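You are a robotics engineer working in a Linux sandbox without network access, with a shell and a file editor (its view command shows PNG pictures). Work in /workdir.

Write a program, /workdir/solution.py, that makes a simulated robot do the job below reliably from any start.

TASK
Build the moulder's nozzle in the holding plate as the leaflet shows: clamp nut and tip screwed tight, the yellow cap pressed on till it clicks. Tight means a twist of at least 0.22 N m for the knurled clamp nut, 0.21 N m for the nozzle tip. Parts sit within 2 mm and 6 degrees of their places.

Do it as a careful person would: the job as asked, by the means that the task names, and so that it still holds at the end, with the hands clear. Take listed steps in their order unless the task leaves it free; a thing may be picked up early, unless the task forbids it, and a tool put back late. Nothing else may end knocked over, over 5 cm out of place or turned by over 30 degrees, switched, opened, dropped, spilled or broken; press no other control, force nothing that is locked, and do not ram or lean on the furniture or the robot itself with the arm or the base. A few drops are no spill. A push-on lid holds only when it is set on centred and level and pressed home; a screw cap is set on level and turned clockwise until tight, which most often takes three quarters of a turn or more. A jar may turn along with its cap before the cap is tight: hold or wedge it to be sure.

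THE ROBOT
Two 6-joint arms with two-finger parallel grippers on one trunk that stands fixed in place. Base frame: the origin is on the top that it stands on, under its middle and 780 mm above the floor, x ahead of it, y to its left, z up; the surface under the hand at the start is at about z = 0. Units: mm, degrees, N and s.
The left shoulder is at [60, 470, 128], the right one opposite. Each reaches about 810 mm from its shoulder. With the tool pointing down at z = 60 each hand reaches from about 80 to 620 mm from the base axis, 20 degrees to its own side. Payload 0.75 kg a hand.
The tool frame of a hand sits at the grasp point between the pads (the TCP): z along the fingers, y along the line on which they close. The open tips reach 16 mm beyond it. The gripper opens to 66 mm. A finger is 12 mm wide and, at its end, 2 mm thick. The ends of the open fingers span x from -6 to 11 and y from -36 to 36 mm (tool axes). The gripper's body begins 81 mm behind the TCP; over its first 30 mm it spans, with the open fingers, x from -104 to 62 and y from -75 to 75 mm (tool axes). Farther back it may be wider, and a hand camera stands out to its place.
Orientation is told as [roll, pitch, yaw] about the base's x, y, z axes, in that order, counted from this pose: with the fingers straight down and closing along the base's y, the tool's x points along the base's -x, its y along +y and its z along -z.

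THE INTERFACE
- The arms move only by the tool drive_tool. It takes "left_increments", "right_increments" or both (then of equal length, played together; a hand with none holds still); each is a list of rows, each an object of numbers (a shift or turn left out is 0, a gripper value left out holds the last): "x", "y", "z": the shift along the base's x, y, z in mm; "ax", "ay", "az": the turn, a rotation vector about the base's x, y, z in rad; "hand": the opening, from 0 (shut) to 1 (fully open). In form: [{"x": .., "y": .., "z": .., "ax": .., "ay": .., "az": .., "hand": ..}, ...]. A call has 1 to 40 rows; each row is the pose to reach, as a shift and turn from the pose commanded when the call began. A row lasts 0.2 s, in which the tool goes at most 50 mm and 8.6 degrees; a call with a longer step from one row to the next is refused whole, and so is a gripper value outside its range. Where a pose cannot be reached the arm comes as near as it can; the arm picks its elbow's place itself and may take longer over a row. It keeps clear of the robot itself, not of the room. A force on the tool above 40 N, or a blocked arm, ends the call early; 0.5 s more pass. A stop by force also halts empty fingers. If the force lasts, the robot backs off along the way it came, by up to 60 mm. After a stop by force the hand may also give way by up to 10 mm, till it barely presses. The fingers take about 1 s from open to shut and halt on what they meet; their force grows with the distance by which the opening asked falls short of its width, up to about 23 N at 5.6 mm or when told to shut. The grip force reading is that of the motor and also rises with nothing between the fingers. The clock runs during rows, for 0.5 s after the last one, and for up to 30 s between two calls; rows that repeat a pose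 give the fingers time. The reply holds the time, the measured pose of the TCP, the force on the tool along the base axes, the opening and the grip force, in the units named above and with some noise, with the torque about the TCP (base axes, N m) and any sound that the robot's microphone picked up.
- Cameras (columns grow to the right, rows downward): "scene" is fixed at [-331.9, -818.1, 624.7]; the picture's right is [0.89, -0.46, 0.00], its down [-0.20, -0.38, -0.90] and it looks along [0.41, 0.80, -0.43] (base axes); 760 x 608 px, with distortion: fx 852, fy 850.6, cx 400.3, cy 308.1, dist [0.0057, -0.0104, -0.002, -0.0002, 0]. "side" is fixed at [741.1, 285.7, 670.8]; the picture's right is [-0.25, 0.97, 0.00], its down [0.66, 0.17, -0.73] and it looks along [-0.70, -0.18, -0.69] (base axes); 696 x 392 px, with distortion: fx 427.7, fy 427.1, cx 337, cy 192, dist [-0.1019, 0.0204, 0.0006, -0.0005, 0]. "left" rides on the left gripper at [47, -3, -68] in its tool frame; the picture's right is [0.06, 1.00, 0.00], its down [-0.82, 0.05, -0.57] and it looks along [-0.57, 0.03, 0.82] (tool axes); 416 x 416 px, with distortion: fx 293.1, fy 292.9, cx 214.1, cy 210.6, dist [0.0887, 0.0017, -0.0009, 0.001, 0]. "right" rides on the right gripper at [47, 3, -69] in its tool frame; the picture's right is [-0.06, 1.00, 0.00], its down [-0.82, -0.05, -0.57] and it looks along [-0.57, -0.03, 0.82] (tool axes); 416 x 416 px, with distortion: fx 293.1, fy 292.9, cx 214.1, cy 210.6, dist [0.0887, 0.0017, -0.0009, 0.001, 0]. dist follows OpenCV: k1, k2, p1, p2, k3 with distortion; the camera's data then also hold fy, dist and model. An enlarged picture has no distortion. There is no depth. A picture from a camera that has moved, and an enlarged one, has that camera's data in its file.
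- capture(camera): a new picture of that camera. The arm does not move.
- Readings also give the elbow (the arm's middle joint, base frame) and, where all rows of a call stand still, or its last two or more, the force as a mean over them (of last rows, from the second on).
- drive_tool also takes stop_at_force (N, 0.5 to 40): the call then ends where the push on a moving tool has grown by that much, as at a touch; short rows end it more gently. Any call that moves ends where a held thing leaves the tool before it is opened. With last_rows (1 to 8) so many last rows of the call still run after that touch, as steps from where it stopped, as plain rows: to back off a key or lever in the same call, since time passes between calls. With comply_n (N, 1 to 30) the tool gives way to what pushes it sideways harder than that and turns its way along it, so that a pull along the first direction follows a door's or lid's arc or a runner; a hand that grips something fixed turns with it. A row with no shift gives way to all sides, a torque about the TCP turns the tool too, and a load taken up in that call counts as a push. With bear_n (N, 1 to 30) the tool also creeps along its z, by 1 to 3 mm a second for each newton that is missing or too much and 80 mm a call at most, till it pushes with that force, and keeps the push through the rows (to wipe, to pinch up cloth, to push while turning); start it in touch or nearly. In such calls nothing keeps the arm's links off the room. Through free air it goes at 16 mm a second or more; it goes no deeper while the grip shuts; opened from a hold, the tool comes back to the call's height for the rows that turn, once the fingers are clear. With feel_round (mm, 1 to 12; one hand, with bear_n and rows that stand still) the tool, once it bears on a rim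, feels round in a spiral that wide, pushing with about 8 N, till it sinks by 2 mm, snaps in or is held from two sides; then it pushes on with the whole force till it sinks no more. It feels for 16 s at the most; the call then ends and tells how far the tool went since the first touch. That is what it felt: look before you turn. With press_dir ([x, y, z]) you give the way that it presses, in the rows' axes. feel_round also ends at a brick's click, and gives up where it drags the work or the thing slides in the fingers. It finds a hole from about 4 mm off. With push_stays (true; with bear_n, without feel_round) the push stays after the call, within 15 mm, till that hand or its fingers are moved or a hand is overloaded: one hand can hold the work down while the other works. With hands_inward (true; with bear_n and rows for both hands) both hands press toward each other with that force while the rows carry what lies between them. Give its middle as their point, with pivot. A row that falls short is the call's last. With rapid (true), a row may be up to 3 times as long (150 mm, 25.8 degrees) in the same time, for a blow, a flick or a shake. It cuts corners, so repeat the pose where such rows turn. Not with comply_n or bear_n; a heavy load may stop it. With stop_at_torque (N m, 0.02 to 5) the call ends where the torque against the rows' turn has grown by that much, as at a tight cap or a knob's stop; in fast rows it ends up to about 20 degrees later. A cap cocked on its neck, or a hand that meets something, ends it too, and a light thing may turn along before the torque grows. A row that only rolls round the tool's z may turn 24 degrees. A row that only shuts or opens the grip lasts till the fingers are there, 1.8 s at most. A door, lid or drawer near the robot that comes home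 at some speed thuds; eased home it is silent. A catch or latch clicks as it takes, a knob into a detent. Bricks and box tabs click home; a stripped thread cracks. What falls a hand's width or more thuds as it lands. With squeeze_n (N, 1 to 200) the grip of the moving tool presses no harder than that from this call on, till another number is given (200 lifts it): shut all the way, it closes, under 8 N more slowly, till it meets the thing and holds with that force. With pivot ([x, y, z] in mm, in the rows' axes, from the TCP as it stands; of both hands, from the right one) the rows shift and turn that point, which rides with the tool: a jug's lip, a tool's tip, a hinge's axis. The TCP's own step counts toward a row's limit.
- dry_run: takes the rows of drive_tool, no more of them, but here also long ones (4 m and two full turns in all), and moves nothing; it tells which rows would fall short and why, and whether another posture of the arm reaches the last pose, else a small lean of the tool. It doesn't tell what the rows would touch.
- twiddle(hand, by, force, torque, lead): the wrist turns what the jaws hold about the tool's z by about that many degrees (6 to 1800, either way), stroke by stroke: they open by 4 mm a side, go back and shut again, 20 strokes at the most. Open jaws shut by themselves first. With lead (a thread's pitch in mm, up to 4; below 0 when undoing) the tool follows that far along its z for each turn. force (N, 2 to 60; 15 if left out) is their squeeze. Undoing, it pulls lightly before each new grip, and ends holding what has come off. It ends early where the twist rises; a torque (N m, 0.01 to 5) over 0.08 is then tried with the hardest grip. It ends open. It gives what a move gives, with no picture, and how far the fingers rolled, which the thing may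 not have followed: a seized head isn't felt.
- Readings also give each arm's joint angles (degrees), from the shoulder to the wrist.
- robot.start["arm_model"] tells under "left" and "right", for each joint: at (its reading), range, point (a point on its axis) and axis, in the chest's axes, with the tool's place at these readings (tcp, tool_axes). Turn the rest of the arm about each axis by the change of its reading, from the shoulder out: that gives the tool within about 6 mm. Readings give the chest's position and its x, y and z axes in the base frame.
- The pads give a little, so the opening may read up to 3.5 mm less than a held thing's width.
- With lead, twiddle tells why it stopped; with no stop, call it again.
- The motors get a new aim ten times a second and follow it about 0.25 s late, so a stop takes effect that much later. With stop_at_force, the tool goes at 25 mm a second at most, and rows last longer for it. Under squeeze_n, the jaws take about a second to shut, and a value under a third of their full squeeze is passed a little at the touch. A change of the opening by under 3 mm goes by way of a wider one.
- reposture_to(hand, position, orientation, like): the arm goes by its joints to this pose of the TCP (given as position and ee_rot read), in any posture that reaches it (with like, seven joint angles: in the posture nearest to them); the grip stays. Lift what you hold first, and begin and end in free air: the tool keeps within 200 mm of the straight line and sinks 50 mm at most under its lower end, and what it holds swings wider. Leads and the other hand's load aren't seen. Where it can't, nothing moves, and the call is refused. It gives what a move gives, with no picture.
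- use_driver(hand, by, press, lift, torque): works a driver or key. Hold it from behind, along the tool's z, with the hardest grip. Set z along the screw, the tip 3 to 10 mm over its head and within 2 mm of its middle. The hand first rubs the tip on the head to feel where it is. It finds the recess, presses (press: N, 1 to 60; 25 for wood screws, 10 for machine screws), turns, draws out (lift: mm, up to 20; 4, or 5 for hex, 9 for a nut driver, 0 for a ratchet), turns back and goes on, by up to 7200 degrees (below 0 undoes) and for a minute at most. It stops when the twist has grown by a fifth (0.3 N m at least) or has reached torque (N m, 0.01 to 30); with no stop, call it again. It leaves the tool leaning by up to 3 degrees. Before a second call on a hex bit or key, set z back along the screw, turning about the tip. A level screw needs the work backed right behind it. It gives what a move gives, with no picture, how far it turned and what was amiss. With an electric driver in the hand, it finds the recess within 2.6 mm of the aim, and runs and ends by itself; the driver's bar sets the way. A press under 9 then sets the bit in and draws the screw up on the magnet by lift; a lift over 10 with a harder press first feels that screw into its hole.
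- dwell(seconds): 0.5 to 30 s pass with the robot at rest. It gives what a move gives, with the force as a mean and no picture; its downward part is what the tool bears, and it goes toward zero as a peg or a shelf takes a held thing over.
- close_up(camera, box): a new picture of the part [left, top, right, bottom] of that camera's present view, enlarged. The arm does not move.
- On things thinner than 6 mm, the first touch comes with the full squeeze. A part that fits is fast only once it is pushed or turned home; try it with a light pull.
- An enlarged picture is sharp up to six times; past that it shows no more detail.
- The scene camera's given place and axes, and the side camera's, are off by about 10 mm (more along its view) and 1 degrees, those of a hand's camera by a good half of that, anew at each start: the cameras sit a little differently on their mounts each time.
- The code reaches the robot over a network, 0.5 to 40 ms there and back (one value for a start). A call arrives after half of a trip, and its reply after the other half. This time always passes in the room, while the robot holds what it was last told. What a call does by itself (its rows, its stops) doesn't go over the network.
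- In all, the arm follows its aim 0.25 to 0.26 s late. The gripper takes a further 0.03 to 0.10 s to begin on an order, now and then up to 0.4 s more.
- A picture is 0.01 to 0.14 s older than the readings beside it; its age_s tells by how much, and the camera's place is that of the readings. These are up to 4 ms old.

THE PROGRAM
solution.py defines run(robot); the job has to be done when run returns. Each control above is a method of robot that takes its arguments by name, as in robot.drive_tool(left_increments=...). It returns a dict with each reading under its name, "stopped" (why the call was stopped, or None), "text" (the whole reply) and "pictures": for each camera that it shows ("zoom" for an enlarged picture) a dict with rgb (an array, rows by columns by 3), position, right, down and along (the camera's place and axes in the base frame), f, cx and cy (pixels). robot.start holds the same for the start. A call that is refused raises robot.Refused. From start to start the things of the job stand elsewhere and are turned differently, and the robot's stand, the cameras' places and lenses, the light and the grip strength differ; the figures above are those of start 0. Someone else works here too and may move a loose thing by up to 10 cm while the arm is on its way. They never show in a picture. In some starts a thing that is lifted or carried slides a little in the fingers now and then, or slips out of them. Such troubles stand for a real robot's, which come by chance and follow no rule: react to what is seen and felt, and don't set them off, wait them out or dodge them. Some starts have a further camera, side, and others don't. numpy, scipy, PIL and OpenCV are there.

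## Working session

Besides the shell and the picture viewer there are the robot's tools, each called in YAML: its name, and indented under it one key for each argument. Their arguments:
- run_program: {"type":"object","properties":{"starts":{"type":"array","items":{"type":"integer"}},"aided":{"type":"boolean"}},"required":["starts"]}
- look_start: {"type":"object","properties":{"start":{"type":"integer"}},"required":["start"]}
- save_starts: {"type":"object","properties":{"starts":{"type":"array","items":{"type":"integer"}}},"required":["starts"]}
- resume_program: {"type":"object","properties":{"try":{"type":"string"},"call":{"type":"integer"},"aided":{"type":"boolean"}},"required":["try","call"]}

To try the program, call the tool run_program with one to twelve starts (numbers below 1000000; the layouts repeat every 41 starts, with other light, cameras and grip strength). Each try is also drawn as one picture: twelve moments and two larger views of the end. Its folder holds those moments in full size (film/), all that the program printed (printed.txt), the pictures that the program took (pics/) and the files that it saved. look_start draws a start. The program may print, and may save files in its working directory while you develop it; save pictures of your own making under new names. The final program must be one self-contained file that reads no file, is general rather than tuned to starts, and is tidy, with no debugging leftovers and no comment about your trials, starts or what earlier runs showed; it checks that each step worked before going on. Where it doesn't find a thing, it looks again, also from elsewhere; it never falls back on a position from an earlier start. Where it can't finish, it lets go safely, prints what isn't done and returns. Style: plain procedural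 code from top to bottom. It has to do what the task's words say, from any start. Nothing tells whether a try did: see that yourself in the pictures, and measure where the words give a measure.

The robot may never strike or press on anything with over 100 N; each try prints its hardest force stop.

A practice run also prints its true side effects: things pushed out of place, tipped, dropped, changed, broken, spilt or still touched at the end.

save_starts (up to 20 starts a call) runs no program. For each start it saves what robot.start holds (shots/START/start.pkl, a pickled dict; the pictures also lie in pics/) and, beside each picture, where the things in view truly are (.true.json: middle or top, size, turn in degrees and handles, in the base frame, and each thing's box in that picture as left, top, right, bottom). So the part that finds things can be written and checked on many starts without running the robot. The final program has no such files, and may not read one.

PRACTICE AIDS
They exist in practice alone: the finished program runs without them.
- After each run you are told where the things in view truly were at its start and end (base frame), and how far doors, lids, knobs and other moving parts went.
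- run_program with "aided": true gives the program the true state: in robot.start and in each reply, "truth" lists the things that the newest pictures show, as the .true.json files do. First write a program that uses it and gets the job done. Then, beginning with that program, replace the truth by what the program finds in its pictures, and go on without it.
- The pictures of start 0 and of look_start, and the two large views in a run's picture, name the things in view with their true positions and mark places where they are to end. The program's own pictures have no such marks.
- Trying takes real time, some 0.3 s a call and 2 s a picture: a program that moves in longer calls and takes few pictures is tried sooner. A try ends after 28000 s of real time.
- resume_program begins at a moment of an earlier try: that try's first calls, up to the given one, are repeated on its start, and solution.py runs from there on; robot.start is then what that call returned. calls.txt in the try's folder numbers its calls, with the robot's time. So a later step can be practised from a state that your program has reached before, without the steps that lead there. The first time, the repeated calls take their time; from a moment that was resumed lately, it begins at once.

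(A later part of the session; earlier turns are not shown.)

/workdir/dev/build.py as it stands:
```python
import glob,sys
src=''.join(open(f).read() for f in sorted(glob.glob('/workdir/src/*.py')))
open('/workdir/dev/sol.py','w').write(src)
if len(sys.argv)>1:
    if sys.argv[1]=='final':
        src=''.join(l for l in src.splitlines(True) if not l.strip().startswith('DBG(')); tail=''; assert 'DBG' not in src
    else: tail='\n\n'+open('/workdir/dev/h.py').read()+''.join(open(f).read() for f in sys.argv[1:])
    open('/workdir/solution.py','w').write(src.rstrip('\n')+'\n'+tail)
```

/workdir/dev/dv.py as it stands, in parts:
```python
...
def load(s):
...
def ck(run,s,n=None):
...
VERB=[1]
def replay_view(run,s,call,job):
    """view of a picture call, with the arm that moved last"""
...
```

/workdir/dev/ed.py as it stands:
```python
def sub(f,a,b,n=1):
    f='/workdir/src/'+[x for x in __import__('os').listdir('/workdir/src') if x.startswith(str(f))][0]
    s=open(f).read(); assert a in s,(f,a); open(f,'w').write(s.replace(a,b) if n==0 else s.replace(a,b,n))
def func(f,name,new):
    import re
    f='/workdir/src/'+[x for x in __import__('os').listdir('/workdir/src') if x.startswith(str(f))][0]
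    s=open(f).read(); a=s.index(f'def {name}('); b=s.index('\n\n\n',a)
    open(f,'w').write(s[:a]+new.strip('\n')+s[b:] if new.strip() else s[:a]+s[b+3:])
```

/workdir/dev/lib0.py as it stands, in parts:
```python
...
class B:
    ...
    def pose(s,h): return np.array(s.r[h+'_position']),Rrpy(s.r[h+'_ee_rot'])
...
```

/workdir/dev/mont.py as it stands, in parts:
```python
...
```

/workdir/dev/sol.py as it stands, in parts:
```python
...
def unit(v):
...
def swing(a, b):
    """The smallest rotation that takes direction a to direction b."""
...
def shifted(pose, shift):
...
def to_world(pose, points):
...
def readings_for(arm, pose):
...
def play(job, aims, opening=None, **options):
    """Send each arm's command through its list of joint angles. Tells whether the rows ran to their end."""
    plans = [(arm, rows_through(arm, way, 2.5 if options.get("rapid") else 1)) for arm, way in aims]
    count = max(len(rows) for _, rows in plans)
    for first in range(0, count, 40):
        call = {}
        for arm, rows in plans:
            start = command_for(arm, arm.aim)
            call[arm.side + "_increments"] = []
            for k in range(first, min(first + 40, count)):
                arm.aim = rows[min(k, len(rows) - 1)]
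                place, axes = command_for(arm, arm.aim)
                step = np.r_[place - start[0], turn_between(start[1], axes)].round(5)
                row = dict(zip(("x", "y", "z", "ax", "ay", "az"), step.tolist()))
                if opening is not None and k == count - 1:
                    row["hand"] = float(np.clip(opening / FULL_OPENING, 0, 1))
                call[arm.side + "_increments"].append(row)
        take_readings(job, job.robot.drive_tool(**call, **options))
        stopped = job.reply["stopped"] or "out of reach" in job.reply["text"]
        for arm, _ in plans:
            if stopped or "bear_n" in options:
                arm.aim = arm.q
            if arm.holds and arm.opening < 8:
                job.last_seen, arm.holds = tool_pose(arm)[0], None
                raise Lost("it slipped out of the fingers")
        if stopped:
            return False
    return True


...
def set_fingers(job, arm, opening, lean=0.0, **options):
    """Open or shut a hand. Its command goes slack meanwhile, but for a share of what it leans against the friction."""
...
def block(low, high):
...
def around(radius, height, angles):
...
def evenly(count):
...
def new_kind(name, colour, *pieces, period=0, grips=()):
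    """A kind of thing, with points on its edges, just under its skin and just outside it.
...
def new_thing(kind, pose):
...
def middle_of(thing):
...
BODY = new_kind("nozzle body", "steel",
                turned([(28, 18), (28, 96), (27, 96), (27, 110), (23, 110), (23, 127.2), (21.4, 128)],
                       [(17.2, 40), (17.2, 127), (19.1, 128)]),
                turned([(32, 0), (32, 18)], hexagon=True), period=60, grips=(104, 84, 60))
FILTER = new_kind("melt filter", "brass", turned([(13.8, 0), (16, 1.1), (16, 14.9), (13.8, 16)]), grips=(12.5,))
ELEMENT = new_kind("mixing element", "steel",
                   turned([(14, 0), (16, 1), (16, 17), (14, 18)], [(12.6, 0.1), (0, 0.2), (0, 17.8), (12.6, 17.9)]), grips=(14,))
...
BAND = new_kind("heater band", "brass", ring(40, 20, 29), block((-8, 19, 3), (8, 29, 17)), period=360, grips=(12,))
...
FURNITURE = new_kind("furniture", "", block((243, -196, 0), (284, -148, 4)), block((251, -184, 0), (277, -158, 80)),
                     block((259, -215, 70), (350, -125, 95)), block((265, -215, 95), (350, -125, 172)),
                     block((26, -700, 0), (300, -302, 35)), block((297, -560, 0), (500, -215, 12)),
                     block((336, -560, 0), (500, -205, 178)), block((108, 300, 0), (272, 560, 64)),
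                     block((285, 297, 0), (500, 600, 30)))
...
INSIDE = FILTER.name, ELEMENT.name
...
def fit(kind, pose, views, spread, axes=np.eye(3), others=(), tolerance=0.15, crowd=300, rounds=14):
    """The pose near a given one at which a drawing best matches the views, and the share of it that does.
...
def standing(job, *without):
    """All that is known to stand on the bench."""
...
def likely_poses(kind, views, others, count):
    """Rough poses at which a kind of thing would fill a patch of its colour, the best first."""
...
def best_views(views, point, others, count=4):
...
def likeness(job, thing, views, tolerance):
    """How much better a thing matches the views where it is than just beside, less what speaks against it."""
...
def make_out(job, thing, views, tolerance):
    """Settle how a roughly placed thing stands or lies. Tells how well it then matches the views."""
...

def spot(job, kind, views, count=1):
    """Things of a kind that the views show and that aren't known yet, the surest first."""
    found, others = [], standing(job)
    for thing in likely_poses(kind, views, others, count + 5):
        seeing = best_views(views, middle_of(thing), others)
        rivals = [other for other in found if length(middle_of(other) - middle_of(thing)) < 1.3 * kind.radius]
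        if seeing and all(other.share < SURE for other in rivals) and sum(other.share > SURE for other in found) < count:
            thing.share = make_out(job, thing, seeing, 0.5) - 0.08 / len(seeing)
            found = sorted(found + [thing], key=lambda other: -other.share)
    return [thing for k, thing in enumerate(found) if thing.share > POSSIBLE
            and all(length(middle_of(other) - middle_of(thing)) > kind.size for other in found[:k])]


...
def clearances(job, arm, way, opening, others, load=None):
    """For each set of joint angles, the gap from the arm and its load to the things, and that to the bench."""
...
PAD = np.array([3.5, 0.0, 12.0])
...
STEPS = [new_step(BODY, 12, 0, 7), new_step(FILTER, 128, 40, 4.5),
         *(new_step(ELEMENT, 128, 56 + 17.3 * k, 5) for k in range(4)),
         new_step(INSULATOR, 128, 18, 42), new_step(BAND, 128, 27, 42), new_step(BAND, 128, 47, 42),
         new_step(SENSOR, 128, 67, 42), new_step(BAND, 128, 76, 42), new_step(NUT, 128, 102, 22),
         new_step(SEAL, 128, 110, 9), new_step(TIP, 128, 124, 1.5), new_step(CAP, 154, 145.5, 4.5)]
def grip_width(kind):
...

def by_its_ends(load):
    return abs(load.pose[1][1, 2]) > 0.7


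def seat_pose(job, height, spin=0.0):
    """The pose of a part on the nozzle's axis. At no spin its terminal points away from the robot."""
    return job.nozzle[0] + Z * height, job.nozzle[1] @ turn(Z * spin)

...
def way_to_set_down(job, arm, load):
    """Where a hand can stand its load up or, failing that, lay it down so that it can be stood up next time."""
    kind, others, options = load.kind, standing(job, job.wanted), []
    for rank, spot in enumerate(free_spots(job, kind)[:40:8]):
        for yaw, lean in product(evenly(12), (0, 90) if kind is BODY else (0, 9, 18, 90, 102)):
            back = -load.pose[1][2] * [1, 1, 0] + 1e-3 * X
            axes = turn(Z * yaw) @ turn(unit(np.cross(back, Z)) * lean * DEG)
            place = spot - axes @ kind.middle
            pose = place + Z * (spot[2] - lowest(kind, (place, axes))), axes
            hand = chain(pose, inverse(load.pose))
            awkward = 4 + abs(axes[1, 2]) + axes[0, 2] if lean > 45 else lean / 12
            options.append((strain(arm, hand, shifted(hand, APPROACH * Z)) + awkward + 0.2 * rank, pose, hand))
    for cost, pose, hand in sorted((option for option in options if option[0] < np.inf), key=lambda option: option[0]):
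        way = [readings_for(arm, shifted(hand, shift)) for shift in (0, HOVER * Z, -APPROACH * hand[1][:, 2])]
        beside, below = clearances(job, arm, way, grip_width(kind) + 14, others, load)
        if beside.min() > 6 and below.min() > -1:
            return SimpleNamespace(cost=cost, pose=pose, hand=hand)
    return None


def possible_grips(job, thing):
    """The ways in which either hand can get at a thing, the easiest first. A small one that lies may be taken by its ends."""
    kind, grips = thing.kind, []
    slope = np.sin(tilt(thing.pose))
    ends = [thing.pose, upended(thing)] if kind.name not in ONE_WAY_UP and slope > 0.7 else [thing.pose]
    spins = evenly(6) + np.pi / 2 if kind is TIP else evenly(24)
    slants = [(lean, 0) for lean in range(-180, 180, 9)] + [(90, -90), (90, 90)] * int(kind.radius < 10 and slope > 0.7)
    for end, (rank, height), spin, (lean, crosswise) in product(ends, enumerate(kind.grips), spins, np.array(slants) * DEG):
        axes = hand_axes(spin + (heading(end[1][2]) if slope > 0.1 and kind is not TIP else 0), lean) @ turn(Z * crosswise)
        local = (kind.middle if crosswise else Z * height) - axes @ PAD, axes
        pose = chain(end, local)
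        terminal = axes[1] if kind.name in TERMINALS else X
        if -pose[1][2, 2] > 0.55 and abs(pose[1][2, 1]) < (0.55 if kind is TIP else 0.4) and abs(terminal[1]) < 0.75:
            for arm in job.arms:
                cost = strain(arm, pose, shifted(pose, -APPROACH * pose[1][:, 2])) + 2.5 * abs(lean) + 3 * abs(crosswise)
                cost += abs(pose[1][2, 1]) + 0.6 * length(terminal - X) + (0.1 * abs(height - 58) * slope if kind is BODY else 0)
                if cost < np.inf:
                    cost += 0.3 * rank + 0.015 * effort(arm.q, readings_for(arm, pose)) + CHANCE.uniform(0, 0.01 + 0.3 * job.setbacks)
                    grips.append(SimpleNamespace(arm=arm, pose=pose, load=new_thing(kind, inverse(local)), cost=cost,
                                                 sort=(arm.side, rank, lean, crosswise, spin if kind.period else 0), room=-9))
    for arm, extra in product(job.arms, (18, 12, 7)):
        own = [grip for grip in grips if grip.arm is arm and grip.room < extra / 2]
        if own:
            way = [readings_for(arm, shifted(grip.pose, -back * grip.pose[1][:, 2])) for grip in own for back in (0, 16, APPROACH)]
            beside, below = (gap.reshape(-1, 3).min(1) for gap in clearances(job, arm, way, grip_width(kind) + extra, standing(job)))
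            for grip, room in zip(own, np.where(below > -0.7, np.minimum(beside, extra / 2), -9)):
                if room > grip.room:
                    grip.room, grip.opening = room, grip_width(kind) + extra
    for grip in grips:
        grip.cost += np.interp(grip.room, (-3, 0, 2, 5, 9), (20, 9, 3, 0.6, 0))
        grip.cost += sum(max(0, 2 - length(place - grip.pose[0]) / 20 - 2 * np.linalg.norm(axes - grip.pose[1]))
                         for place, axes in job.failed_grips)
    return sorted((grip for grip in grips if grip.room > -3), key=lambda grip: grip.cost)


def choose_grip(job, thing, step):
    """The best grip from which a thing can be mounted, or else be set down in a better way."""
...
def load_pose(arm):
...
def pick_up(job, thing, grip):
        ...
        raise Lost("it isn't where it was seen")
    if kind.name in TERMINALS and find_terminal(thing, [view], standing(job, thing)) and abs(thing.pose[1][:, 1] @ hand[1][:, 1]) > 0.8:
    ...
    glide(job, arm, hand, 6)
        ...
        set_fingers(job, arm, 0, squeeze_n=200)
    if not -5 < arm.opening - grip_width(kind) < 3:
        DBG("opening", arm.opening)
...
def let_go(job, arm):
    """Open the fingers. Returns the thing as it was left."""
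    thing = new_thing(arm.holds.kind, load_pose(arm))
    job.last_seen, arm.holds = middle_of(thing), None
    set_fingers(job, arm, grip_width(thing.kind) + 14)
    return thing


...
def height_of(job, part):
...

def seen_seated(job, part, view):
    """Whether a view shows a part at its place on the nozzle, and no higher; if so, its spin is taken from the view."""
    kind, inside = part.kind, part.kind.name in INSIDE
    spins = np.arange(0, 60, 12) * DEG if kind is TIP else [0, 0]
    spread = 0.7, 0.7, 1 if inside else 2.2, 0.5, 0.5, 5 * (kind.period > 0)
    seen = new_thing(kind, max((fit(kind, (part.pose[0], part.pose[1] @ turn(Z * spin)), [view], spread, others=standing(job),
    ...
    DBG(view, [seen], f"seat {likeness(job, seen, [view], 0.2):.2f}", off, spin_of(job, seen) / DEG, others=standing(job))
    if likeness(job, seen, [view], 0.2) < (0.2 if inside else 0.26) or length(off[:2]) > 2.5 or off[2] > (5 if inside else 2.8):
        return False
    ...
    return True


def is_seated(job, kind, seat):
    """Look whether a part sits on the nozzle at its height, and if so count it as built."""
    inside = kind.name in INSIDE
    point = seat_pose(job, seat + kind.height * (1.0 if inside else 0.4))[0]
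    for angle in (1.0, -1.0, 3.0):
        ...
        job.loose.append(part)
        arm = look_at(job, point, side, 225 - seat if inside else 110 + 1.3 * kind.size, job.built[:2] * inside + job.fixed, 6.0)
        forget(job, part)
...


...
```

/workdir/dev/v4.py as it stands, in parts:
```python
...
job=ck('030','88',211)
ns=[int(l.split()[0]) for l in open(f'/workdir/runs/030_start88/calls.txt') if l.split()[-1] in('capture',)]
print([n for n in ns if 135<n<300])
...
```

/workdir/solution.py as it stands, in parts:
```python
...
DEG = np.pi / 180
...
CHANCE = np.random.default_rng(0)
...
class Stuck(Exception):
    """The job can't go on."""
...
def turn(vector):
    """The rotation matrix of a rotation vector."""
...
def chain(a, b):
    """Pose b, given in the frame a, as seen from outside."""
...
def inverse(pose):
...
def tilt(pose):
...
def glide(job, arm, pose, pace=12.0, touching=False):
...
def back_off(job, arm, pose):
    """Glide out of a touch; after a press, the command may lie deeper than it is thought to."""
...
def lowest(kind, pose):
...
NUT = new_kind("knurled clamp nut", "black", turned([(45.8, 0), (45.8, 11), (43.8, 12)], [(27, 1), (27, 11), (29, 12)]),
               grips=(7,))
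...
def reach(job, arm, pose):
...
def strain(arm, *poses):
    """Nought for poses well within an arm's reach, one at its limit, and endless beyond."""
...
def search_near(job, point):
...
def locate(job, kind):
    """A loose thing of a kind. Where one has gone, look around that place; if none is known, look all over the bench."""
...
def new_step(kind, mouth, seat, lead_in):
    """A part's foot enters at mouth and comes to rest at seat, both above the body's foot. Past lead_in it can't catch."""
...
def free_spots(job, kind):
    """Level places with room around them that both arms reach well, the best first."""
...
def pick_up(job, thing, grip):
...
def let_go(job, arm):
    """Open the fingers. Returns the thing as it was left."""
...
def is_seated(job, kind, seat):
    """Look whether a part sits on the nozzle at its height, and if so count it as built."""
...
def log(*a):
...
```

View /workdir/dev/a.png

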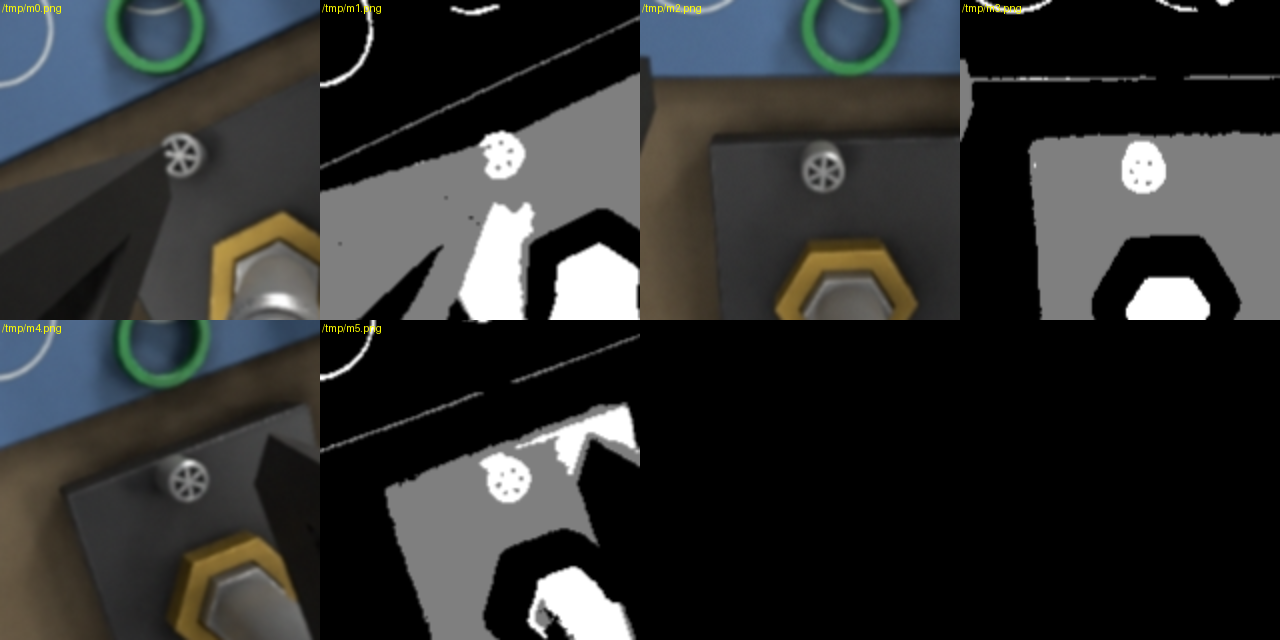

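```bash
cd /workdir/dev; rm -rf src_030; cp -r ../src src_030; cat > e1.py <<'E'
from ed import *
sub('15','block((297, -560, 0), (500, -215, 12))','block((297, -560, 0), (500, -269, 12))')
sub('40','''def spot(job, kind, views, count=1):''','''def poses_on_plate(job, kind, views):
    """Rough poses at which a kind of thing may have fallen onto the holding plate, against which its colour is no guide."""
    found, others = [], standing(job)
    for place in to_world(job.built[0].pose, around(52, 20, evenly(10))):
        seeing = best_views(views, place + kind.middle, others)
        found.append(new_thing(kind, fit(kind, (place, np.eye(3)), seeing, (10, 10, 0, 0, 0, 0), others=others, tolerance=1, rounds=5)[0]))
        found[-1].share = likeness(job, found[-1], seeing, 1)
    return sorted(found, key=lambda thing: -thing.share)[:3]


def spot(job, kind, views, count=1):''')
sub('40','''    for thing in likely_poses(kind, views, others, count + 5):''','''    for thing in likely_poses(kind, views, others, count + 5) + (poses_on_plate(job, kind, views) if job.built else []):''')
# end grips for rings as well
sub('60','''def by_its_ends(load):
    return abs(load.pose[1][1, 2]) > 0.7
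''','''def by_its_ends(load):
    return abs(load.pose[1][1, 2]) > 0.7


def held_width(load):
    return load.kind.height if by_its_ends(load) else grip_width(load.kind)
''')
sub('60','A small one that lies may be taken by its ends.','A short one that lies may be taken by its ends.')
sub('60','int(kind.radius < 10 and slope > 0.7)','int(kind.height < 25 and slope > 0.7)')
sub('60','local = (kind.middle if crosswise else Z * height) - axes @ PAD, axes','local = (kind.middle - (kind.radius - 8) * axes[:, 2] if crosswise else Z * height) - axes @ PAD, axes')
sub('60','''    for arm, extra in product(job.arms, (18, 12, 7)):
        own = [grip for grip in grips if grip.arm is arm and grip.room < extra / 2]''','''    for arm, width, extra in product(job.arms, {grip_width(kind), kind.height}, (18, 12, 7)):
        own = [grip for grip in grips if grip.arm is arm and held_width(grip.load) == width and grip.room < extra / 2]''')
sub('60','clearances(job, arm, way, grip_width(kind) + extra, standing(job))','clearances(job, arm, way, width + extra, standing(job))')
sub('60','grip.room, grip.opening = room, grip_width(kind) + extra','grip.room, grip.opening = room, width + extra')
sub('60','clearances(job, arm, way, grip_width(kind) + 14, others, load)','clearances(job, arm, way, held_width(load) + 14, others, load)')
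sub('70','if not -5 < arm.opening - grip_width(kind) < 3:','if not -5 < arm.opening - held_width(grip.load) < 3:')
sub('70','''    thing = new_thing(arm.holds.kind, load_pose(arm))
    job.last_seen, arm.holds = middle_of(thing), None
    set_fingers(job, arm, grip_width(thing.kind) + 14)''','''    thing, width = new_thing(arm.holds.kind, load_pose(arm)), held_width(arm.holds)
    job.last_seen, arm.holds = middle_of(thing), None
    set_fingers(job, arm, width + 14)''')
sub('10','if arm.holds and arm.opening < 8:','if arm.holds and arm.opening < min(8, held_width(arm.holds) / 2.5):')
E
python3 e1.py; python3 build.py; cat > v5.py <<'E'
from dv import *
VERB[0]=0
job=ck('030','88',211)
ns=[int(l.split()[0]) for l in open(f'/workdir/runs/030_start88/calls.txt') if l.split()[-1] in('capture',)]
for a,b in (135,145),(222,262),(262,288):
    V=[replay_view('030','88',c,job) for c in ns if a<c<b]
    t0=time.time(); P=poses_on_plate(job,ELEMENT,V); print([(middle_of(t).round(),round(t.share,2)) for t in P],time.time()-t0)
    print([(middle_of(t).round(),round(t.share,2)) for t in spot(job,ELEMENT,V)],time.time()-t0)
job=ck('030','75',70); job.loose=[t for t in job.loose if t.kind is not FILTER]
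for ax in [np.array([472.08,-248.45,8])-[469.27,-240.9,8],X,X+Y,X-Y]:
    A=swing(Z,unit(ax)); th=new_thing(FILTER,(np.array([469.27,-240.9,8])-A@FILTER.middle,A)); job.wanted=th; job.loose.append(th)
    g=choose_grip(job,th,STEPS[1]); job.loose.pop()
    print('NONE' if not g else (g.arm.side,by_its_ends(g.load),g.room,g.pose[1][:,2],hasattr(g.way,'hand')))
job=ck('030','70',570); job.loose=[t for t in job.loose if t.kind is not BAND]
th=new_thing(BAND,(np.array([351.37,185.79,26.9]),swing(Z,np.array([9.6,2.7,0])))); job.loose.append(th)
print(make_out(job,th,[replay_view('030','70',c,job) for c in (570,572)],.25),th.pose); job.wanted=th
g=choose_grip(job,th,STEPS[10]); print('NONE' if not g else (g.arm.side,by_its_ends(g.load),g.room,g.pose[1][:,2],g.way.pose))
E
python3 v5.py; grep -n "held_width\|grip_width" ../src/*.py | wc -l
```

```text
[(array([277., 161.,  28.]), np.float64(0.37)), (array([277., 161.,  28.]), np.float64(0.37)), (array([241.,  39.,  28.]), np.float64(0.07))] 1.9839503765106201
[(array([277., 162.,  30.]), np.float64(0.4)), (array([189., 298.,   8.]), np.float64(0.19)), (array([ 189., -107.,   13.]), np.float64(0.18))] 8.69693899154663
[(array([277., 162.,  28.]), np.float64(0.34)), (array([277., 162.,  28.]), np.float64(0.33)), (array([270.,  93.,  28.]), np.float64(-0.07))] 2.5084292888641357
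[(array([277., 162.,  30.]), np.float64(0.39)), (array([454., -11.,  13.]), np.float64(0.2)), (array([186., -91.,   6.]), np.float64(0.15))] 12.644524574279785
[(array([277., 162.,  28.]), np.float64(0.36)), (array([277., 162.,  28.]), np.float64(0.36)), (array([277., 162.,  28.]), np.float64(0.32))] 2.309030294418335
[(array([277., 162.,  29.]), np.float64(0.36))] 10.815812110900879
NONE
NONE
('right', np.False_, np.float64(-0.8041653042197083), array([ 0.32,  0.32, -0.89]), True)
NONE
0.4975399540925144 (array([351.37, 185.71,  26.89]), array([[-0.1 , -0.26,  0.96],
       [ 0.29,  0.92,  0.27],
       [-0.95,  0.3 , -0.02]]))
('left', np.True_, np.float64(8.174999999999933), array([-0.09,  0.24, -0.97]), (array([121.99, 122.47,  19.98]), array([[ 0.  , -0.05, -1.  ],
       [-0.05,  1.  , -0.05],
       [ 1.  ,  0.05,  0.  ]])))
13
```

```bash
cd /workdir/dev; cat > v6.py <<'E'
from dv import *
import inspect as I
VERB[0]=0
src=I.getsource(sol.possible_grips).replace('grip.room > -3','True').replace('room=-9','room=-99').replace('extra / 2), -9)','extra / 2), -98)'); exec(src,sol.__dict__)
job=ck('030','75',70); job.loose=[t for t in job.loose if t.kind is not FILTER]
for ax in [np.array([472.08,-248.45,8])-[469.27,-240.9,8],X,X+Y,X-Y]:
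    A=swing(Z,unit(ax)); th=new_thing(FILTER,(np.array([469.27,-240.9,8])-A@FILTER.middle,A)); job.wanted=th; job.loose.append(th)
    G=sorted(sol.possible_grips(job,th),key=lambda g:-g.room); print(len(G))
    for g in G[:3]:
        way=[readings_for(g.arm,shifted(g.pose,-b*g.pose[1][:,2])) for b in(0,16,36)]
        print(' ',g.arm.side,by_its_ends(g.load),round(g.room,1),g.pose[1][:,2],g.pose[1][:,0],np.array([clearances(job,g.arm,way,28,[new_thing(new_kind('','',p),job.mats.pose)])[0].min() for p in FURNITURE.pieces[:7]]).round())
    job.loose.pop()
E
python3 v6.py
```

```text
162
  right False -20.1 [ 0.24  0.09 -0.97] [ 0.35 -0.94  0.  ] [ 29.  22. -11. -20.  20.   9. -20.]
  right False -21.8 [ 0.24  0.09 -0.97] [-0.35  0.94 -0.  ] [ 22.  -0. -14. -22.  24.  17. -19.]
  right False -22.6 [ 0.24  0.09 -0.97] [-0.35  0.94 -0.  ] [ 28.   3. -14. -17.  17.  11. -23.]
124
  right False -3.7 [ 0.71 -0.   -0.71] [ 0.71 -0.    0.71] [15.  6. -4.  1. 16. 10. 36.]
  right False -8.4 [ 0.71 -0.   -0.71] [ 0.71 -0.    0.71] [15.  4. -8.  1. 16. 10. 27.]
  right False -12.0 [ 0.71 -0.   -0.71] [-0.71  0.   -0.71] [ 15.   6.  -8. -12.  16.  10.  36.]
103
  right False -0.8 [ 0.32  0.32 -0.89] [0.63 0.63 0.45] [26. 23.  1. -1.  9.  4.  1.]
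  right False -7.2 [ 0.32  0.32 -0.89] [0.63 0.63 0.45] [20. 17. -3. -7. 10.  8. -5.]
  right False -10.0 [ 0.22  0.22 -0.95] [0.67 0.67 0.31] [ 24.  20.  -5. -10.  12.   6.  -9.]
172
  right True -15.8 [ 0.35  0.35 -0.87] [-0.61 -0.61 -0.5 ] [ 25.  19.  -1. -16.   7.   3. -14.]
  right True -15.8 [ 0.35  0.35 -0.87] [-0.61 -0.61 -0.5 ] [ 25.  19.  -1. -16.   7.   3. -14.]
  right True -16.1 [ 0.18  0.18 -0.97] [0.68 0.68 0.26] [ 21.  19. -11. -15.  17.   7. -16.]
```

```bash
cd /workdir/dev; cat > e2.py <<'E'
from ed import *
sub('70','''def seen_seated(job, part, view):''','''def deep_inside(kind, seat):
    """Whether a part can be seen only along the bore. The last element comes up to the mouth, which proves the others."""
    return kind.name in INSIDE and seat + kind.height < BODY.height - 5


def seen_seated(job, part, view):''')
sub('70','kind, inside = part.kind, part.kind.name in INSIDE\n','kind, inside = part.kind, deep_inside(part.kind, height_of(job, part))\n')
sub('70','''    inside = kind.name in INSIDE
    point = seat_pose(job, seat + kind.height''','''    inside = deep_inside(kind, seat)
    point = seat_pose(job, seat + kind.height''')
sub('70','1 if inside else 2.2','1 if kind.name in INSIDE else 2.2')
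sub('70','(0.2 if inside else 0.26)','(0.2 if inside and kind is ELEMENT else 0.26)')
E
python3 e2.py; cat t_all.py t_u.py; cat build.py; cat dbg.py 2>/dev/null | head -60; ls
```

```text
run_final=run
def run(robot):
    try:
        if robot.start['t']==0: return run_final(begin(robot))
        job=restore(robot); relink(job)
        for st in STEPS[max(len(job.built)-1,0):UNTIL]:
            checkpoint(job,st.kind.name); build(job,st)
        withdraw(job)
    except Exception as e:
        log(traceback.format_exc()); print('FAILED',repr(e))
    finally: log('END cpu',time.process_time())
UNTIL=15
import glob,sys
src=''.join(open(f).read() for f in sorted(glob.glob('/workdir/src/*.py')))
open('/workdir/dev/sol.py','w').write(src)
if len(sys.argv)>1:
    if sys.argv[1]=='final':
        src=''.join(l for l in src.splitlines(True) if not l.strip().startswith('DBG(')); tail=''; assert 'DBG' not in src
    else: tail='\n\n'+open('/workdir/dev/h.py').read()+''.join(open(f).read() for f in sys.argv[1:])
    open('/workdir/solution.py','w').write(src.rstrip('\n')+'\n'+tail)
__pycache__
a.png
a.txt
b.txt
boxes.py
build.py
c1.py
c2.py
c3.py
c4.py
c5.py
c6.py
c7.py
c8.py
c9.py
closeups.pkl
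cloud.npy
cols.pkl
dv.py
e1.py
e2.py
ed.py
f1.py
fric.py
g1.py
g2.py
g3.py
g4.py
g5.py
g6.py
h.py
kin.py
lg.sh
lib0.py
m1.png
m2.png
meas.py
mont.py
names.py
nut.sh
p1.py
p2.py
p3.py
poses.pkl
q1.py
q10.py
q11.py
q12.py
q13.py
q14.py
q2.py
q3.py
q4.py
q5.py
q6.py
q7.py
q8.py
q9.py
r1.py
r2.py
rings.sh
rp.sh
s1.py
s10.py
s11.py
s12.py
s2.py
s3.py
s4.py
s5.py
s6.py
s7.py
s8.py
s9.py
sag.py
sol.py
sol_025.py
src_024
src_025
src_028
src_030
stats.py
study.py
study2.py
study3.py
stviews.pkl
t_all.py
t_cap.py
t_e1.py
t_e2.py
t_e3.py
t_e4.py
t_e5.py
t_f1.py
t_h.py
t_inj.py
t_inj2.py
t_survey.py
t_u.py
term.pkl
tl.py
truth.py
v1.py
v2.py
v3.py
v4.py
v5.py
v6.py
x.py
```

```bash
cd /workdir/dev; cat > t_p.py <<'E'
UNTIL = 99
STEPS = STEPS[:6] + [new_step(BAND, 128, 18, 42), STEPS[11]] + STEPS[6:9] + STEPS[9:10] + STEPS[12:]
_build, _seen, _possible = build, seen_seated, possible_grips
_st = {'probe': False, 'ends': False}
def seen_seated(job, part, view):
    r = _seen(job, part, view)
    if _st['probe']: log('PROBE', _st['probe'], r); return False
    return r
def probe(job, step, name):
    _st['probe'] = name; is_seated(job, step.kind, step.seat); _st['probe'] = False
def possible_grips(job, thing):
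    grips = _possible(job, thing)
    ends = [g for g in grips if by_its_ends(g.load) and g.room > 1]
    if _st['ends'] and ends:
        _st['ends'] = False; log('INJECT ends'); return ends
    return grips
def fetch(job, step):
    job.setbacks = 0; job.wanted = locate(job, step.kind); g = choose_grip(job, job.wanted, step); pick_up(job, job.wanted, g); return g.arm
def build(job, step):
    k = len(job.built) - 1
    if k == 1: probe(job, step, 'nofilter')
    if k in (4, 5): probe(job, STEPS[5], 'notfull')
    if k == 6:
        job.setbacks = 0; job.wanted = locate(job, BAND)
        G = [g for g in _possible(job, job.wanted) if 40 < 180 - tilt(g.load.pose) / DEG < 56 and g.room > 2]
        if G:
            g = G[0]; arm = g.arm; pick_up(job, job.wanted, g); spot_ = free_spots(job, BAND)[0]; O = []
            for yaw in evenly(12):
                axes = turn(Z * yaw) @ turn(unit(np.cross(-arm.holds.pose[1][2] * [1, 1, 0], Z)) * 90 * DEG); place = spot_ - axes @ BAND.middle
                hand = chain((place + Z * (spot_[2] + 2 - lowest(BAND, (place, axes))), axes), inverse(arm.holds.pose))
                O.append((strain(arm, hand, shifted(hand, 40 * Z)) + CHANCE.uniform(0, .1), hand))
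            hand = min(O, key=lambda o: o[0])[1]
            reach(job, arm, shifted(hand, 30 * Z)); glide(job, arm, hand, 4); job.loose = [t for t in job.loose]
            th = let_go(job, arm); th.share = 2; job.loose.append(th); back_off(job, arm, shifted(hand, -40 * hand[1][:, 2])); _st['ends'] = True
    if k == 7:
        arm = fetch(job, step); O = []
        for yaw, x in product(evenly(12), (-54, 54)):
            hand = chain((to_world(job.built[0].pose, np.array([x, -25, 24.])), turn(Z * yaw)), inverse(arm.holds.pose))
            c = strain(arm, hand, shifted(hand, 40 * Z))
            if c < 9: O.append((c - min(8, clearances(job, arm, [readings_for(arm, shifted(hand, h * Z)) for h in (0, 30)], 60, standing(job))[0].min()), hand))
        c, hand = min(O, key=lambda o: o[0]); hand = shifted(hand, Z * (0 if c < 0 else 45))
        reach(job, arm, shifted(hand, 30 * Z)); glide(job, arm, hand, 4); th = let_go(job, arm); log('INJECT nut', middle_of(th), c)
        back_off(job, arm, shifted(hand, 30 * Z)); search_near(job, job.last_seen); job.setbacks = 1
        th = locate(job, NUT); g = choose_grip(job, th, step); log('FOUND', middle_of(th), g and g.room)
    _build(job, step)
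    if k == 5:
        top = job.built.pop(); probe(job, step, 'full'); job.built.append(top)
    if k == 7: raise Stuck('enough')
E
cd ..; python3 dev/build.py dev/t_all.py dev/t_p.py; python3 dev/names.py solution.py | grep -v unused
```

```text
(no output)
```

run_program:
  starts: [1,3,46,22,65,27]

```text
start 1: the program ran to its end; ended at 133 s after 67 calls; force stops 0; side effects: none; picture: runs/031_start1/film.png
truly, at the start (base frame, mm): holding plate middle [261.0, 5.0, 16.0], turned -93.0 degrees; nozzle body middle [350.0, -130.0, 72.0], turned -90.0 degrees; melt filter middle [175.0, 45.0, 8.0], turned 126.0 degrees; mixing element middle [189.0, -125.0, 17.0], turned -90.0 degrees; mixing element middle [259.0, -229.0, 17.0], turned -90.0 degrees; mixing element middle [364.0, -24.0, 9.0], turned 71.0 degrees; mixing element middle [135.0, 120.0, 9.0], turned -79.0 degrees; insulating ring middle [216.0, 169.0, 13.0], turned 164.0 degrees; heater band middle [216.0, 243.0, 18.0], turned 0.0 degrees; heater band middle [288.0, 243.0, 18.0], turned 0.0 degrees; sensor ring middle [301.0, 126.0, 13.0], turned -174.0 degrees; heater band middle [350.0, 262.0, 18.0], turned 113.0 degrees; copper sealing ring middle [295.0, -119.0, 12.0], turned 58.0 degrees; knurled clamp nut middle [360.0, 145.0, 14.0], turned -90.0 degrees; nozzle tip middle [70.0, -214.0, 18.0], turned 24.0 degrees; tip cap middle [175.0, -48.0, 8.0], turned 83.0 degrees
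truly, at the end (base frame, mm): holding plate middle [261.0, 5.0, 16.0], turned -93.0 degrees; nozzle body middle [261.0, 5.0, 84.0], turned -154.0 degrees; melt filter middle [175.0, 45.0, 8.0], turned 126.0 degrees; mixing element middle [189.0, -125.0, 17.0], turned -90.0 degrees; mixing element middle [259.0, -229.0, 17.0], turned -90.0 degrees; mixing element middle [364.0, -24.0, 9.0], turned 71.0 degrees; mixing element middle [135.0, 120.0, 9.0], turned -79.0 degrees; insulating ring middle [216.0, 169.0, 13.0], turned 164.0 degrees; heater band middle [216.0, 243.0, 18.0], turned 0.0 degrees; heater band middle [288.0, 243.0, 18.0], turned 0.0 degrees; sensor ring middle [301.0, 126.0, 13.0], turned -174.0 degrees; heater band middle [350.0, 262.0, 18.0], turned 113.0 degrees; copper sealing ring middle [295.0, -119.0, 12.0], turned 58.0 degrees; knurled clamp nut middle [360.0, 145.0, 14.0], turned -90.0 degrees; nozzle tip middle [70.0, -214.0, 18.0], turned 24.0 degrees; tip cap middle [175.0, -48.0, 8.0], turned 83.0 degrees
FAILED TypeError("can't multiply sequence by non-int of type 'numpy.bool'")

start 3: the program ran to its end; ended at 125 s after 65 calls; force stops 0; side effects: none; picture: runs/031_start3/film.png
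truly, at the start (base frame, mm): holding plate middle [302.0, 14.0, 16.0], turned -180.0 degrees; nozzle body middle [176.0, -218.0, 72.0], turned -71.0 degrees; melt filter middle [81.0, 212.0, 8.0], turned -91.0 degrees; mixing element middle [98.0, 158.0, 9.0], turned -62.0 degrees; mixing element middle [31.0, -101.0, 9.0], turned 136.0 degrees; mixing element middle [219.0, -171.0, 17.0], turned 73.0 degrees; mixing element middle [235.0, -108.0, 17.0], turned 2.0 degrees; insulating ring middle [223.0, 172.0, 13.0], turned 125.0 degrees; heater band middle [216.0, 243.0, 18.0], turned 0.0 degrees; heater band middle [230.0, 345.0, 10.0], turned -142.0 degrees; sensor ring middle [290.0, 139.0, 13.0], turned 180.0 degrees; heater band middle [323.0, 251.0, 18.0], turned -119.0 degrees; copper sealing ring middle [302.0, -188.0, 12.0], turned -4.0 degrees; knurled clamp nut middle [360.0, 145.0, 14.0], turned -90.0 degrees; nozzle tip middle [347.0, -104.0, 26.0], turned 18.0 degrees; tip cap middle [254.0, -270.0, 16.0], turned -80.0 degrees
truly, at the end (base frame, mm): holding plate middle [302.0, 14.0, 16.0], turned -180.0 degrees; nozzle body middle [302.0, 14.0, 84.0], turned 180.0 degrees; melt filter middle [81.0, 212.0, 8.0], turned -91.0 degrees; mixing element middle [98.0, 158.0, 9.0], turned -62.0 degrees; mixing element middle [31.0, -101.0, 9.0], turned 136.0 degrees; mixing element middle [219.0, -171.0, 17.0], turned 73.0 degrees; mixing element middle [235.0, -108.0, 17.0], turned 2.0 degrees; insulating ring middle [223.0, 172.0, 13.0], turned 125.0 degrees; heater band middle [216.0, 243.0, 18.0], turned 0.0 degrees; heater band middle [230.0, 345.0, 10.0], turned -142.0 degrees; sensor ring middle [290.0, 139.0, 13.0], turned 180.0 degrees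; heater band middle [323.0, 251.0, 18.0], turned -119.0 degrees; copper sealing ring middle [302.0, -188.0, 12.0], turned -4.0 degrees; knurled clamp nut middle [360.0, 145.0, 14.0], turned -90.0 degrees; nozzle tip middle [347.0, -104.0, 26.0], turned 18.0 degrees; tip cap middle [254.0, -270.0, 16.0], turned -80.0 degrees
FAILED TypeError("can't multiply sequence by non-int of type 'numpy.bool'")

start 46: the program ran to its end; ended at 130 s after 64 calls; force stops 0; side effects: none; picture: runs/031_start46/film.png
truly, at the start (base frame, mm): holding plate middle [285.0, 100.0, 16.0], turned -90.0 degrees; nozzle body middle [134.0, -176.0, 64.0], turned 178.0 degrees; melt filter middle [176.0, 73.0, 8.0], turned -12.0 degrees; mixing element middle [315.0, -75.0, 17.0], turned -4.0 degrees; mixing element middle [42.0, 154.0, 9.0], turned -165.0 degrees; mixing element middle [130.0, 12.0, 9.0], turned 117.0 degrees; mixing element middle [204.0, 2.0, 17.0], turned -146.0 degrees; insulating ring middle [214.0, 206.0, 13.0], turned 82.0 degrees; heater band middle [234.0, 439.0, 10.0], turned -109.0 degrees; heater band middle [254.0, 323.0, 18.0], turned -94.0 degrees; sensor ring middle [290.0, 239.0, 13.0], turned 180.0 degrees; heater band middle [350.0, 295.0, 18.0], turned -84.0 degrees; copper sealing ring middle [387.0, -167.0, 12.0], turned -144.0 degrees; knurled clamp nut middle [346.0, 215.0, 14.0], turned 92.0 degrees; nozzle tip middle [91.0, 116.0, 18.0], turned -41.0 degrees; tip cap middle [219.0, -133.0, 16.0], turned 163.0 degrees
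truly, at the end (base frame, mm): holding plate middle [285.0, 100.0, 16.0], turned -90.0 degrees; nozzle body middle [285.0, 100.0, 84.0], turned 27.0 degrees; melt filter middle [176.0, 73.0, 8.0], turned -12.0 degrees; mixing element middle [315.0, -75.0, 17.0], turned -4.0 degrees; mixing element middle [42.0, 154.0, 9.0], turned -165.0 degrees; mixing element middle [130.0, 12.0, 9.0], turned 117.0 degrees; mixing element middle [204.0, 2.0, 17.0], turned -146.0 degrees; insulating ring middle [214.0, 206.0, 13.0], turned 82.0 degrees; heater band middle [234.0, 439.0, 10.0], turned -109.0 degrees; heater band middle [254.0, 323.0, 18.0], turned -94.0 degrees; sensor ring middle [290.0, 239.0, 13.0], turned 180.0 degrees; heater band middle [350.0, 295.0, 18.0], turned -84.0 degrees; copper sealing ring middle [387.0, -167.0, 12.0], turned -144.0 degrees; knurled clamp nut middle [346.0, 215.0, 14.0], turned 92.0 degrees; nozzle tip middle [91.0, 116.0, 18.0], turned -41.0 degrees; tip cap middle [219.0, -133.0, 16.0], turned 163.0 degrees
FAILED TypeError("can't multiply sequence by non-int of type 'numpy.bool'")

start 22: the program ran to its end; ended at 126 s after 64 calls; force stops 0; side effects: none; picture: runs/031_start22/film.png
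truly, at the start (base frame, mm): holding plate middle [257.0, 3.0, 16.0], turned 2.0 degrees; nozzle body middle [300.0, -184.0, 72.0], turned -53.0 degrees; melt filter middle [404.0, -173.0, 8.0], turned -109.0 degrees; mixing element middle [115.0, -225.0, 9.0], turned -156.0 degrees; mixing element middle [99.0, 214.0, 9.0], turned 46.0 degrees; mixing element middle [353.0, -236.0, 17.0], turned -14.0 degrees; mixing element middle [242.0, -131.0, 17.0], turned -144.0 degrees; insulating ring middle [230.0, 172.0, 13.0], turned 143.0 degrees; heater band middle [216.0, 243.0, 18.0], turned 0.0 degrees; heater band middle [307.0, 229.0, 18.0], turned 157.0 degrees; sensor ring middle [290.0, 139.0, 13.0], turned 180.0 degrees; heater band middle [230.0, 342.0, 10.0], turned -99.0 degrees; copper sealing ring middle [143.0, -24.0, 4.0], turned -159.0 degrees; knurled clamp nut middle [360.0, 145.0, 14.0], turned -90.0 degrees; nozzle tip middle [72.0, 110.0, 18.0], turned 90.0 degrees; tip cap middle [388.0, -220.0, 16.0], turned 24.0 degrees
truly, at the end (base frame, mm): holding plate middle [257.0, 3.0, 16.0], turned 2.0 degrees; nozzle body middle [257.0, 3.0, 84.0], turned -180.0 degrees; melt filter middle [404.0, -173.0, 8.0], turned -109.0 degrees; mixing element middle [115.0, -225.0, 9.0], turned -156.0 degrees; mixing element middle [99.0, 214.0, 9.0], turned 46.0 degrees; mixing element middle [353.0, -236.0, 17.0], turned -14.0 degrees; mixing element middle [242.0, -131.0, 17.0], turned -144.0 degrees; insulating ring middle [230.0, 172.0, 13.0], turned 143.0 degrees; heater band middle [216.0, 243.0, 18.0], turned 0.0 degrees; heater band middle [307.0, 229.0, 18.0], turned 157.0 degrees; sensor ring middle [290.0, 139.0, 13.0], turned 180.0 degrees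; heater band middle [230.0, 342.0, 10.0], turned -99.0 degrees; copper sealing ring middle [143.0, -24.0, 4.0], turned -159.0 degrees; knurled clamp nut middle [360.0, 145.0, 14.0], turned -90.0 degrees; nozzle tip middle [72.0, 110.0, 18.0], turned 90.0 degrees; tip cap middle [388.0, -220.0, 16.0], turned 23.0 degrees
FAILED TypeError("can't multiply sequence by non-int of type 'numpy.bool'")

start 65: the program ran to its end; ended at 129 s after 64 calls; force stops 0; side effects: none; picture: runs/031_start65/film.png
truly, at the start (base frame, mm): holding plate middle [291.0, 8.0, 16.0], turned -89.0 degrees; nozzle body middle [163.0, -65.0, 64.0], turned -8.0 degrees; melt filter middle [186.0, -9.0, 8.0], turned 89.0 degrees; mixing element middle [164.0, -288.0, 9.0], turned 80.0 degrees; mixing element middle [358.0, -261.0, 17.0], turned -1.0 degrees; mixing element middle [306.0, -177.0, 17.0], turned -62.0 degrees; mixing element middle [343.0, -129.0, 17.0], turned -143.0 degrees; insulating ring middle [218.0, 161.0, 13.0], turned -37.0 degrees; heater band middle [212.0, 319.0, 10.0], turned 162.0 degrees; heater band middle [220.0, 237.0, 18.0], turned -133.0 degrees; sensor ring middle [290.0, 139.0, 13.0], turned -180.0 degrees; heater band middle [353.0, 264.0, 18.0], turned 62.0 degrees; copper sealing ring middle [280.0, -124.0, 12.0], turned 140.0 degrees; knurled clamp nut middle [360.0, 145.0, 14.0], turned -90.0 degrees; nozzle tip middle [42.0, -120.0, 18.0], turned 47.0 degrees; tip cap middle [76.0, -185.0, 8.0], turned -6.0 degrees
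truly, at the end (base frame, mm): holding plate middle [291.0, 8.0, 16.0], turned -89.0 degrees; nozzle body middle [291.0, 8.0, 84.0], turned -150.0 degrees; melt filter middle [186.0, -9.0, 8.0], turned 89.0 degrees; mixing element middle [164.0, -288.0, 9.0], turned 80.0 degrees; mixing element middle [358.0, -261.0, 17.0], turned -1.0 degrees; mixing element middle [306.0, -177.0, 17.0], turned -62.0 degrees; mixing element middle [343.0, -129.0, 17.0], turned -143.0 degrees; insulating ring middle [218.0, 161.0, 13.0], turned -37.0 degrees; heater band middle [212.0, 319.0, 10.0], turned 162.0 degrees; heater band middle [220.0, 237.0, 18.0], turned -133.0 degrees; sensor ring middle [290.0, 139.0, 13.0], turned -180.0 degrees; heater band middle [353.0, 264.0, 18.0], turned 62.0 degrees; copper sealing ring middle [280.0, -124.0, 12.0], turned 140.0 degrees; knurled clamp nut middle [360.0, 145.0, 14.0], turned -90.0 degrees; nozzle tip middle [42.0, -120.0, 18.0], turned 47.0 degrees; tip cap middle [76.0, -185.0, 8.0], turned -6.0 degrees
FAILED TypeError("can't multiply sequence by non-int of type 'numpy.bool'")

start 27: the program ran to its end; ended at 130 s after 64 calls; force stops 0; side effects: none; picture: runs/031_start27/film.png
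truly, at the start (base frame, mm): holding plate middle [285.0, 0.0, 16.0], turned -90.0 degrees; nozzle body middle [293.0, -136.0, 72.0], turned 175.0 degrees; melt filter middle [68.0, 229.0, 8.0], turned -160.0 degrees; mixing element middle [144.0, -34.0, 9.0], turned 172.0 degrees; mixing element middle [132.0, 92.0, 9.0], turned 17.0 degrees; mixing element middle [262.0, -233.0, 17.0], turned -138.0 degrees; mixing element middle [145.0, 6.0, 9.0], turned 7.0 degrees; insulating ring middle [226.0, 111.0, 13.0], turned 126.0 degrees; heater band middle [215.0, 269.0, 18.0], turned -138.0 degrees; heater band middle [288.0, 243.0, 18.0], turned 0.0 degrees; sensor ring middle [290.0, 139.0, 13.0], turned 180.0 degrees; heater band middle [360.0, 243.0, 18.0], turned 0.0 degrees; copper sealing ring middle [202.0, 5.0, 4.0], turned -180.0 degrees; knurled clamp nut middle [350.0, 165.0, 14.0], turned -16.0 degrees; nozzle tip middle [369.0, -166.0, 26.0], turned 8.0 degrees; tip cap middle [231.0, -165.0, 16.0], turned -34.0 degrees
truly, at the end (base frame, mm): holding plate middle [285.0, 0.0, 16.0], turned -90.0 degrees; nozzle body middle [285.0, 0.0, 84.0], turned 89.0 degrees; melt filter middle [68.0, 229.0, 8.0], turned -160.0 degrees; mixing element middle [144.0, -34.0, 9.0], turned 172.0 degrees; mixing element middle [132.0, 92.0, 9.0], turned 17.0 degrees; mixing element middle [262.0, -233.0, 17.0], turned -138.0 degrees; mixing element middle [145.0, 6.0, 9.0], turned 7.0 degrees; insulating ring middle [226.0, 111.0, 13.0], turned 126.0 degrees; heater band middle [215.0, 269.0, 18.0], turned -138.0 degrees; heater band middle [288.0, 243.0, 18.0], turned 0.0 degrees; sensor ring middle [290.0, 139.0, 13.0], turned 180.0 degrees; heater band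 middle [360.0, 243.0, 18.0], turned 0.0 degrees; copper sealing ring middle [202.0, 5.0, 4.0], turned -180.0 degrees; knurled clamp nut middle [350.0, 165.0, 14.0], turned -16.0 degrees; nozzle tip middle [369.0, -166.0, 26.0], turned 8.0 degrees; tip cap middle [231.0, -165.0, 16.0], turned -34.0 degrees
FAILED TypeError("can't multiply sequence by non-int of type 'numpy.bool'")
```

```bash
cd /workdir/dev; python3 - <<'E'
from ed import *
sub('70','job.built[:2] * inside + job.fixed','job.fixed + (job.built[:2] if inside else [])')
E
cd ..; python3 dev/build.py dev/t_all.py dev/t_p.py
```

```text
(no output)
```

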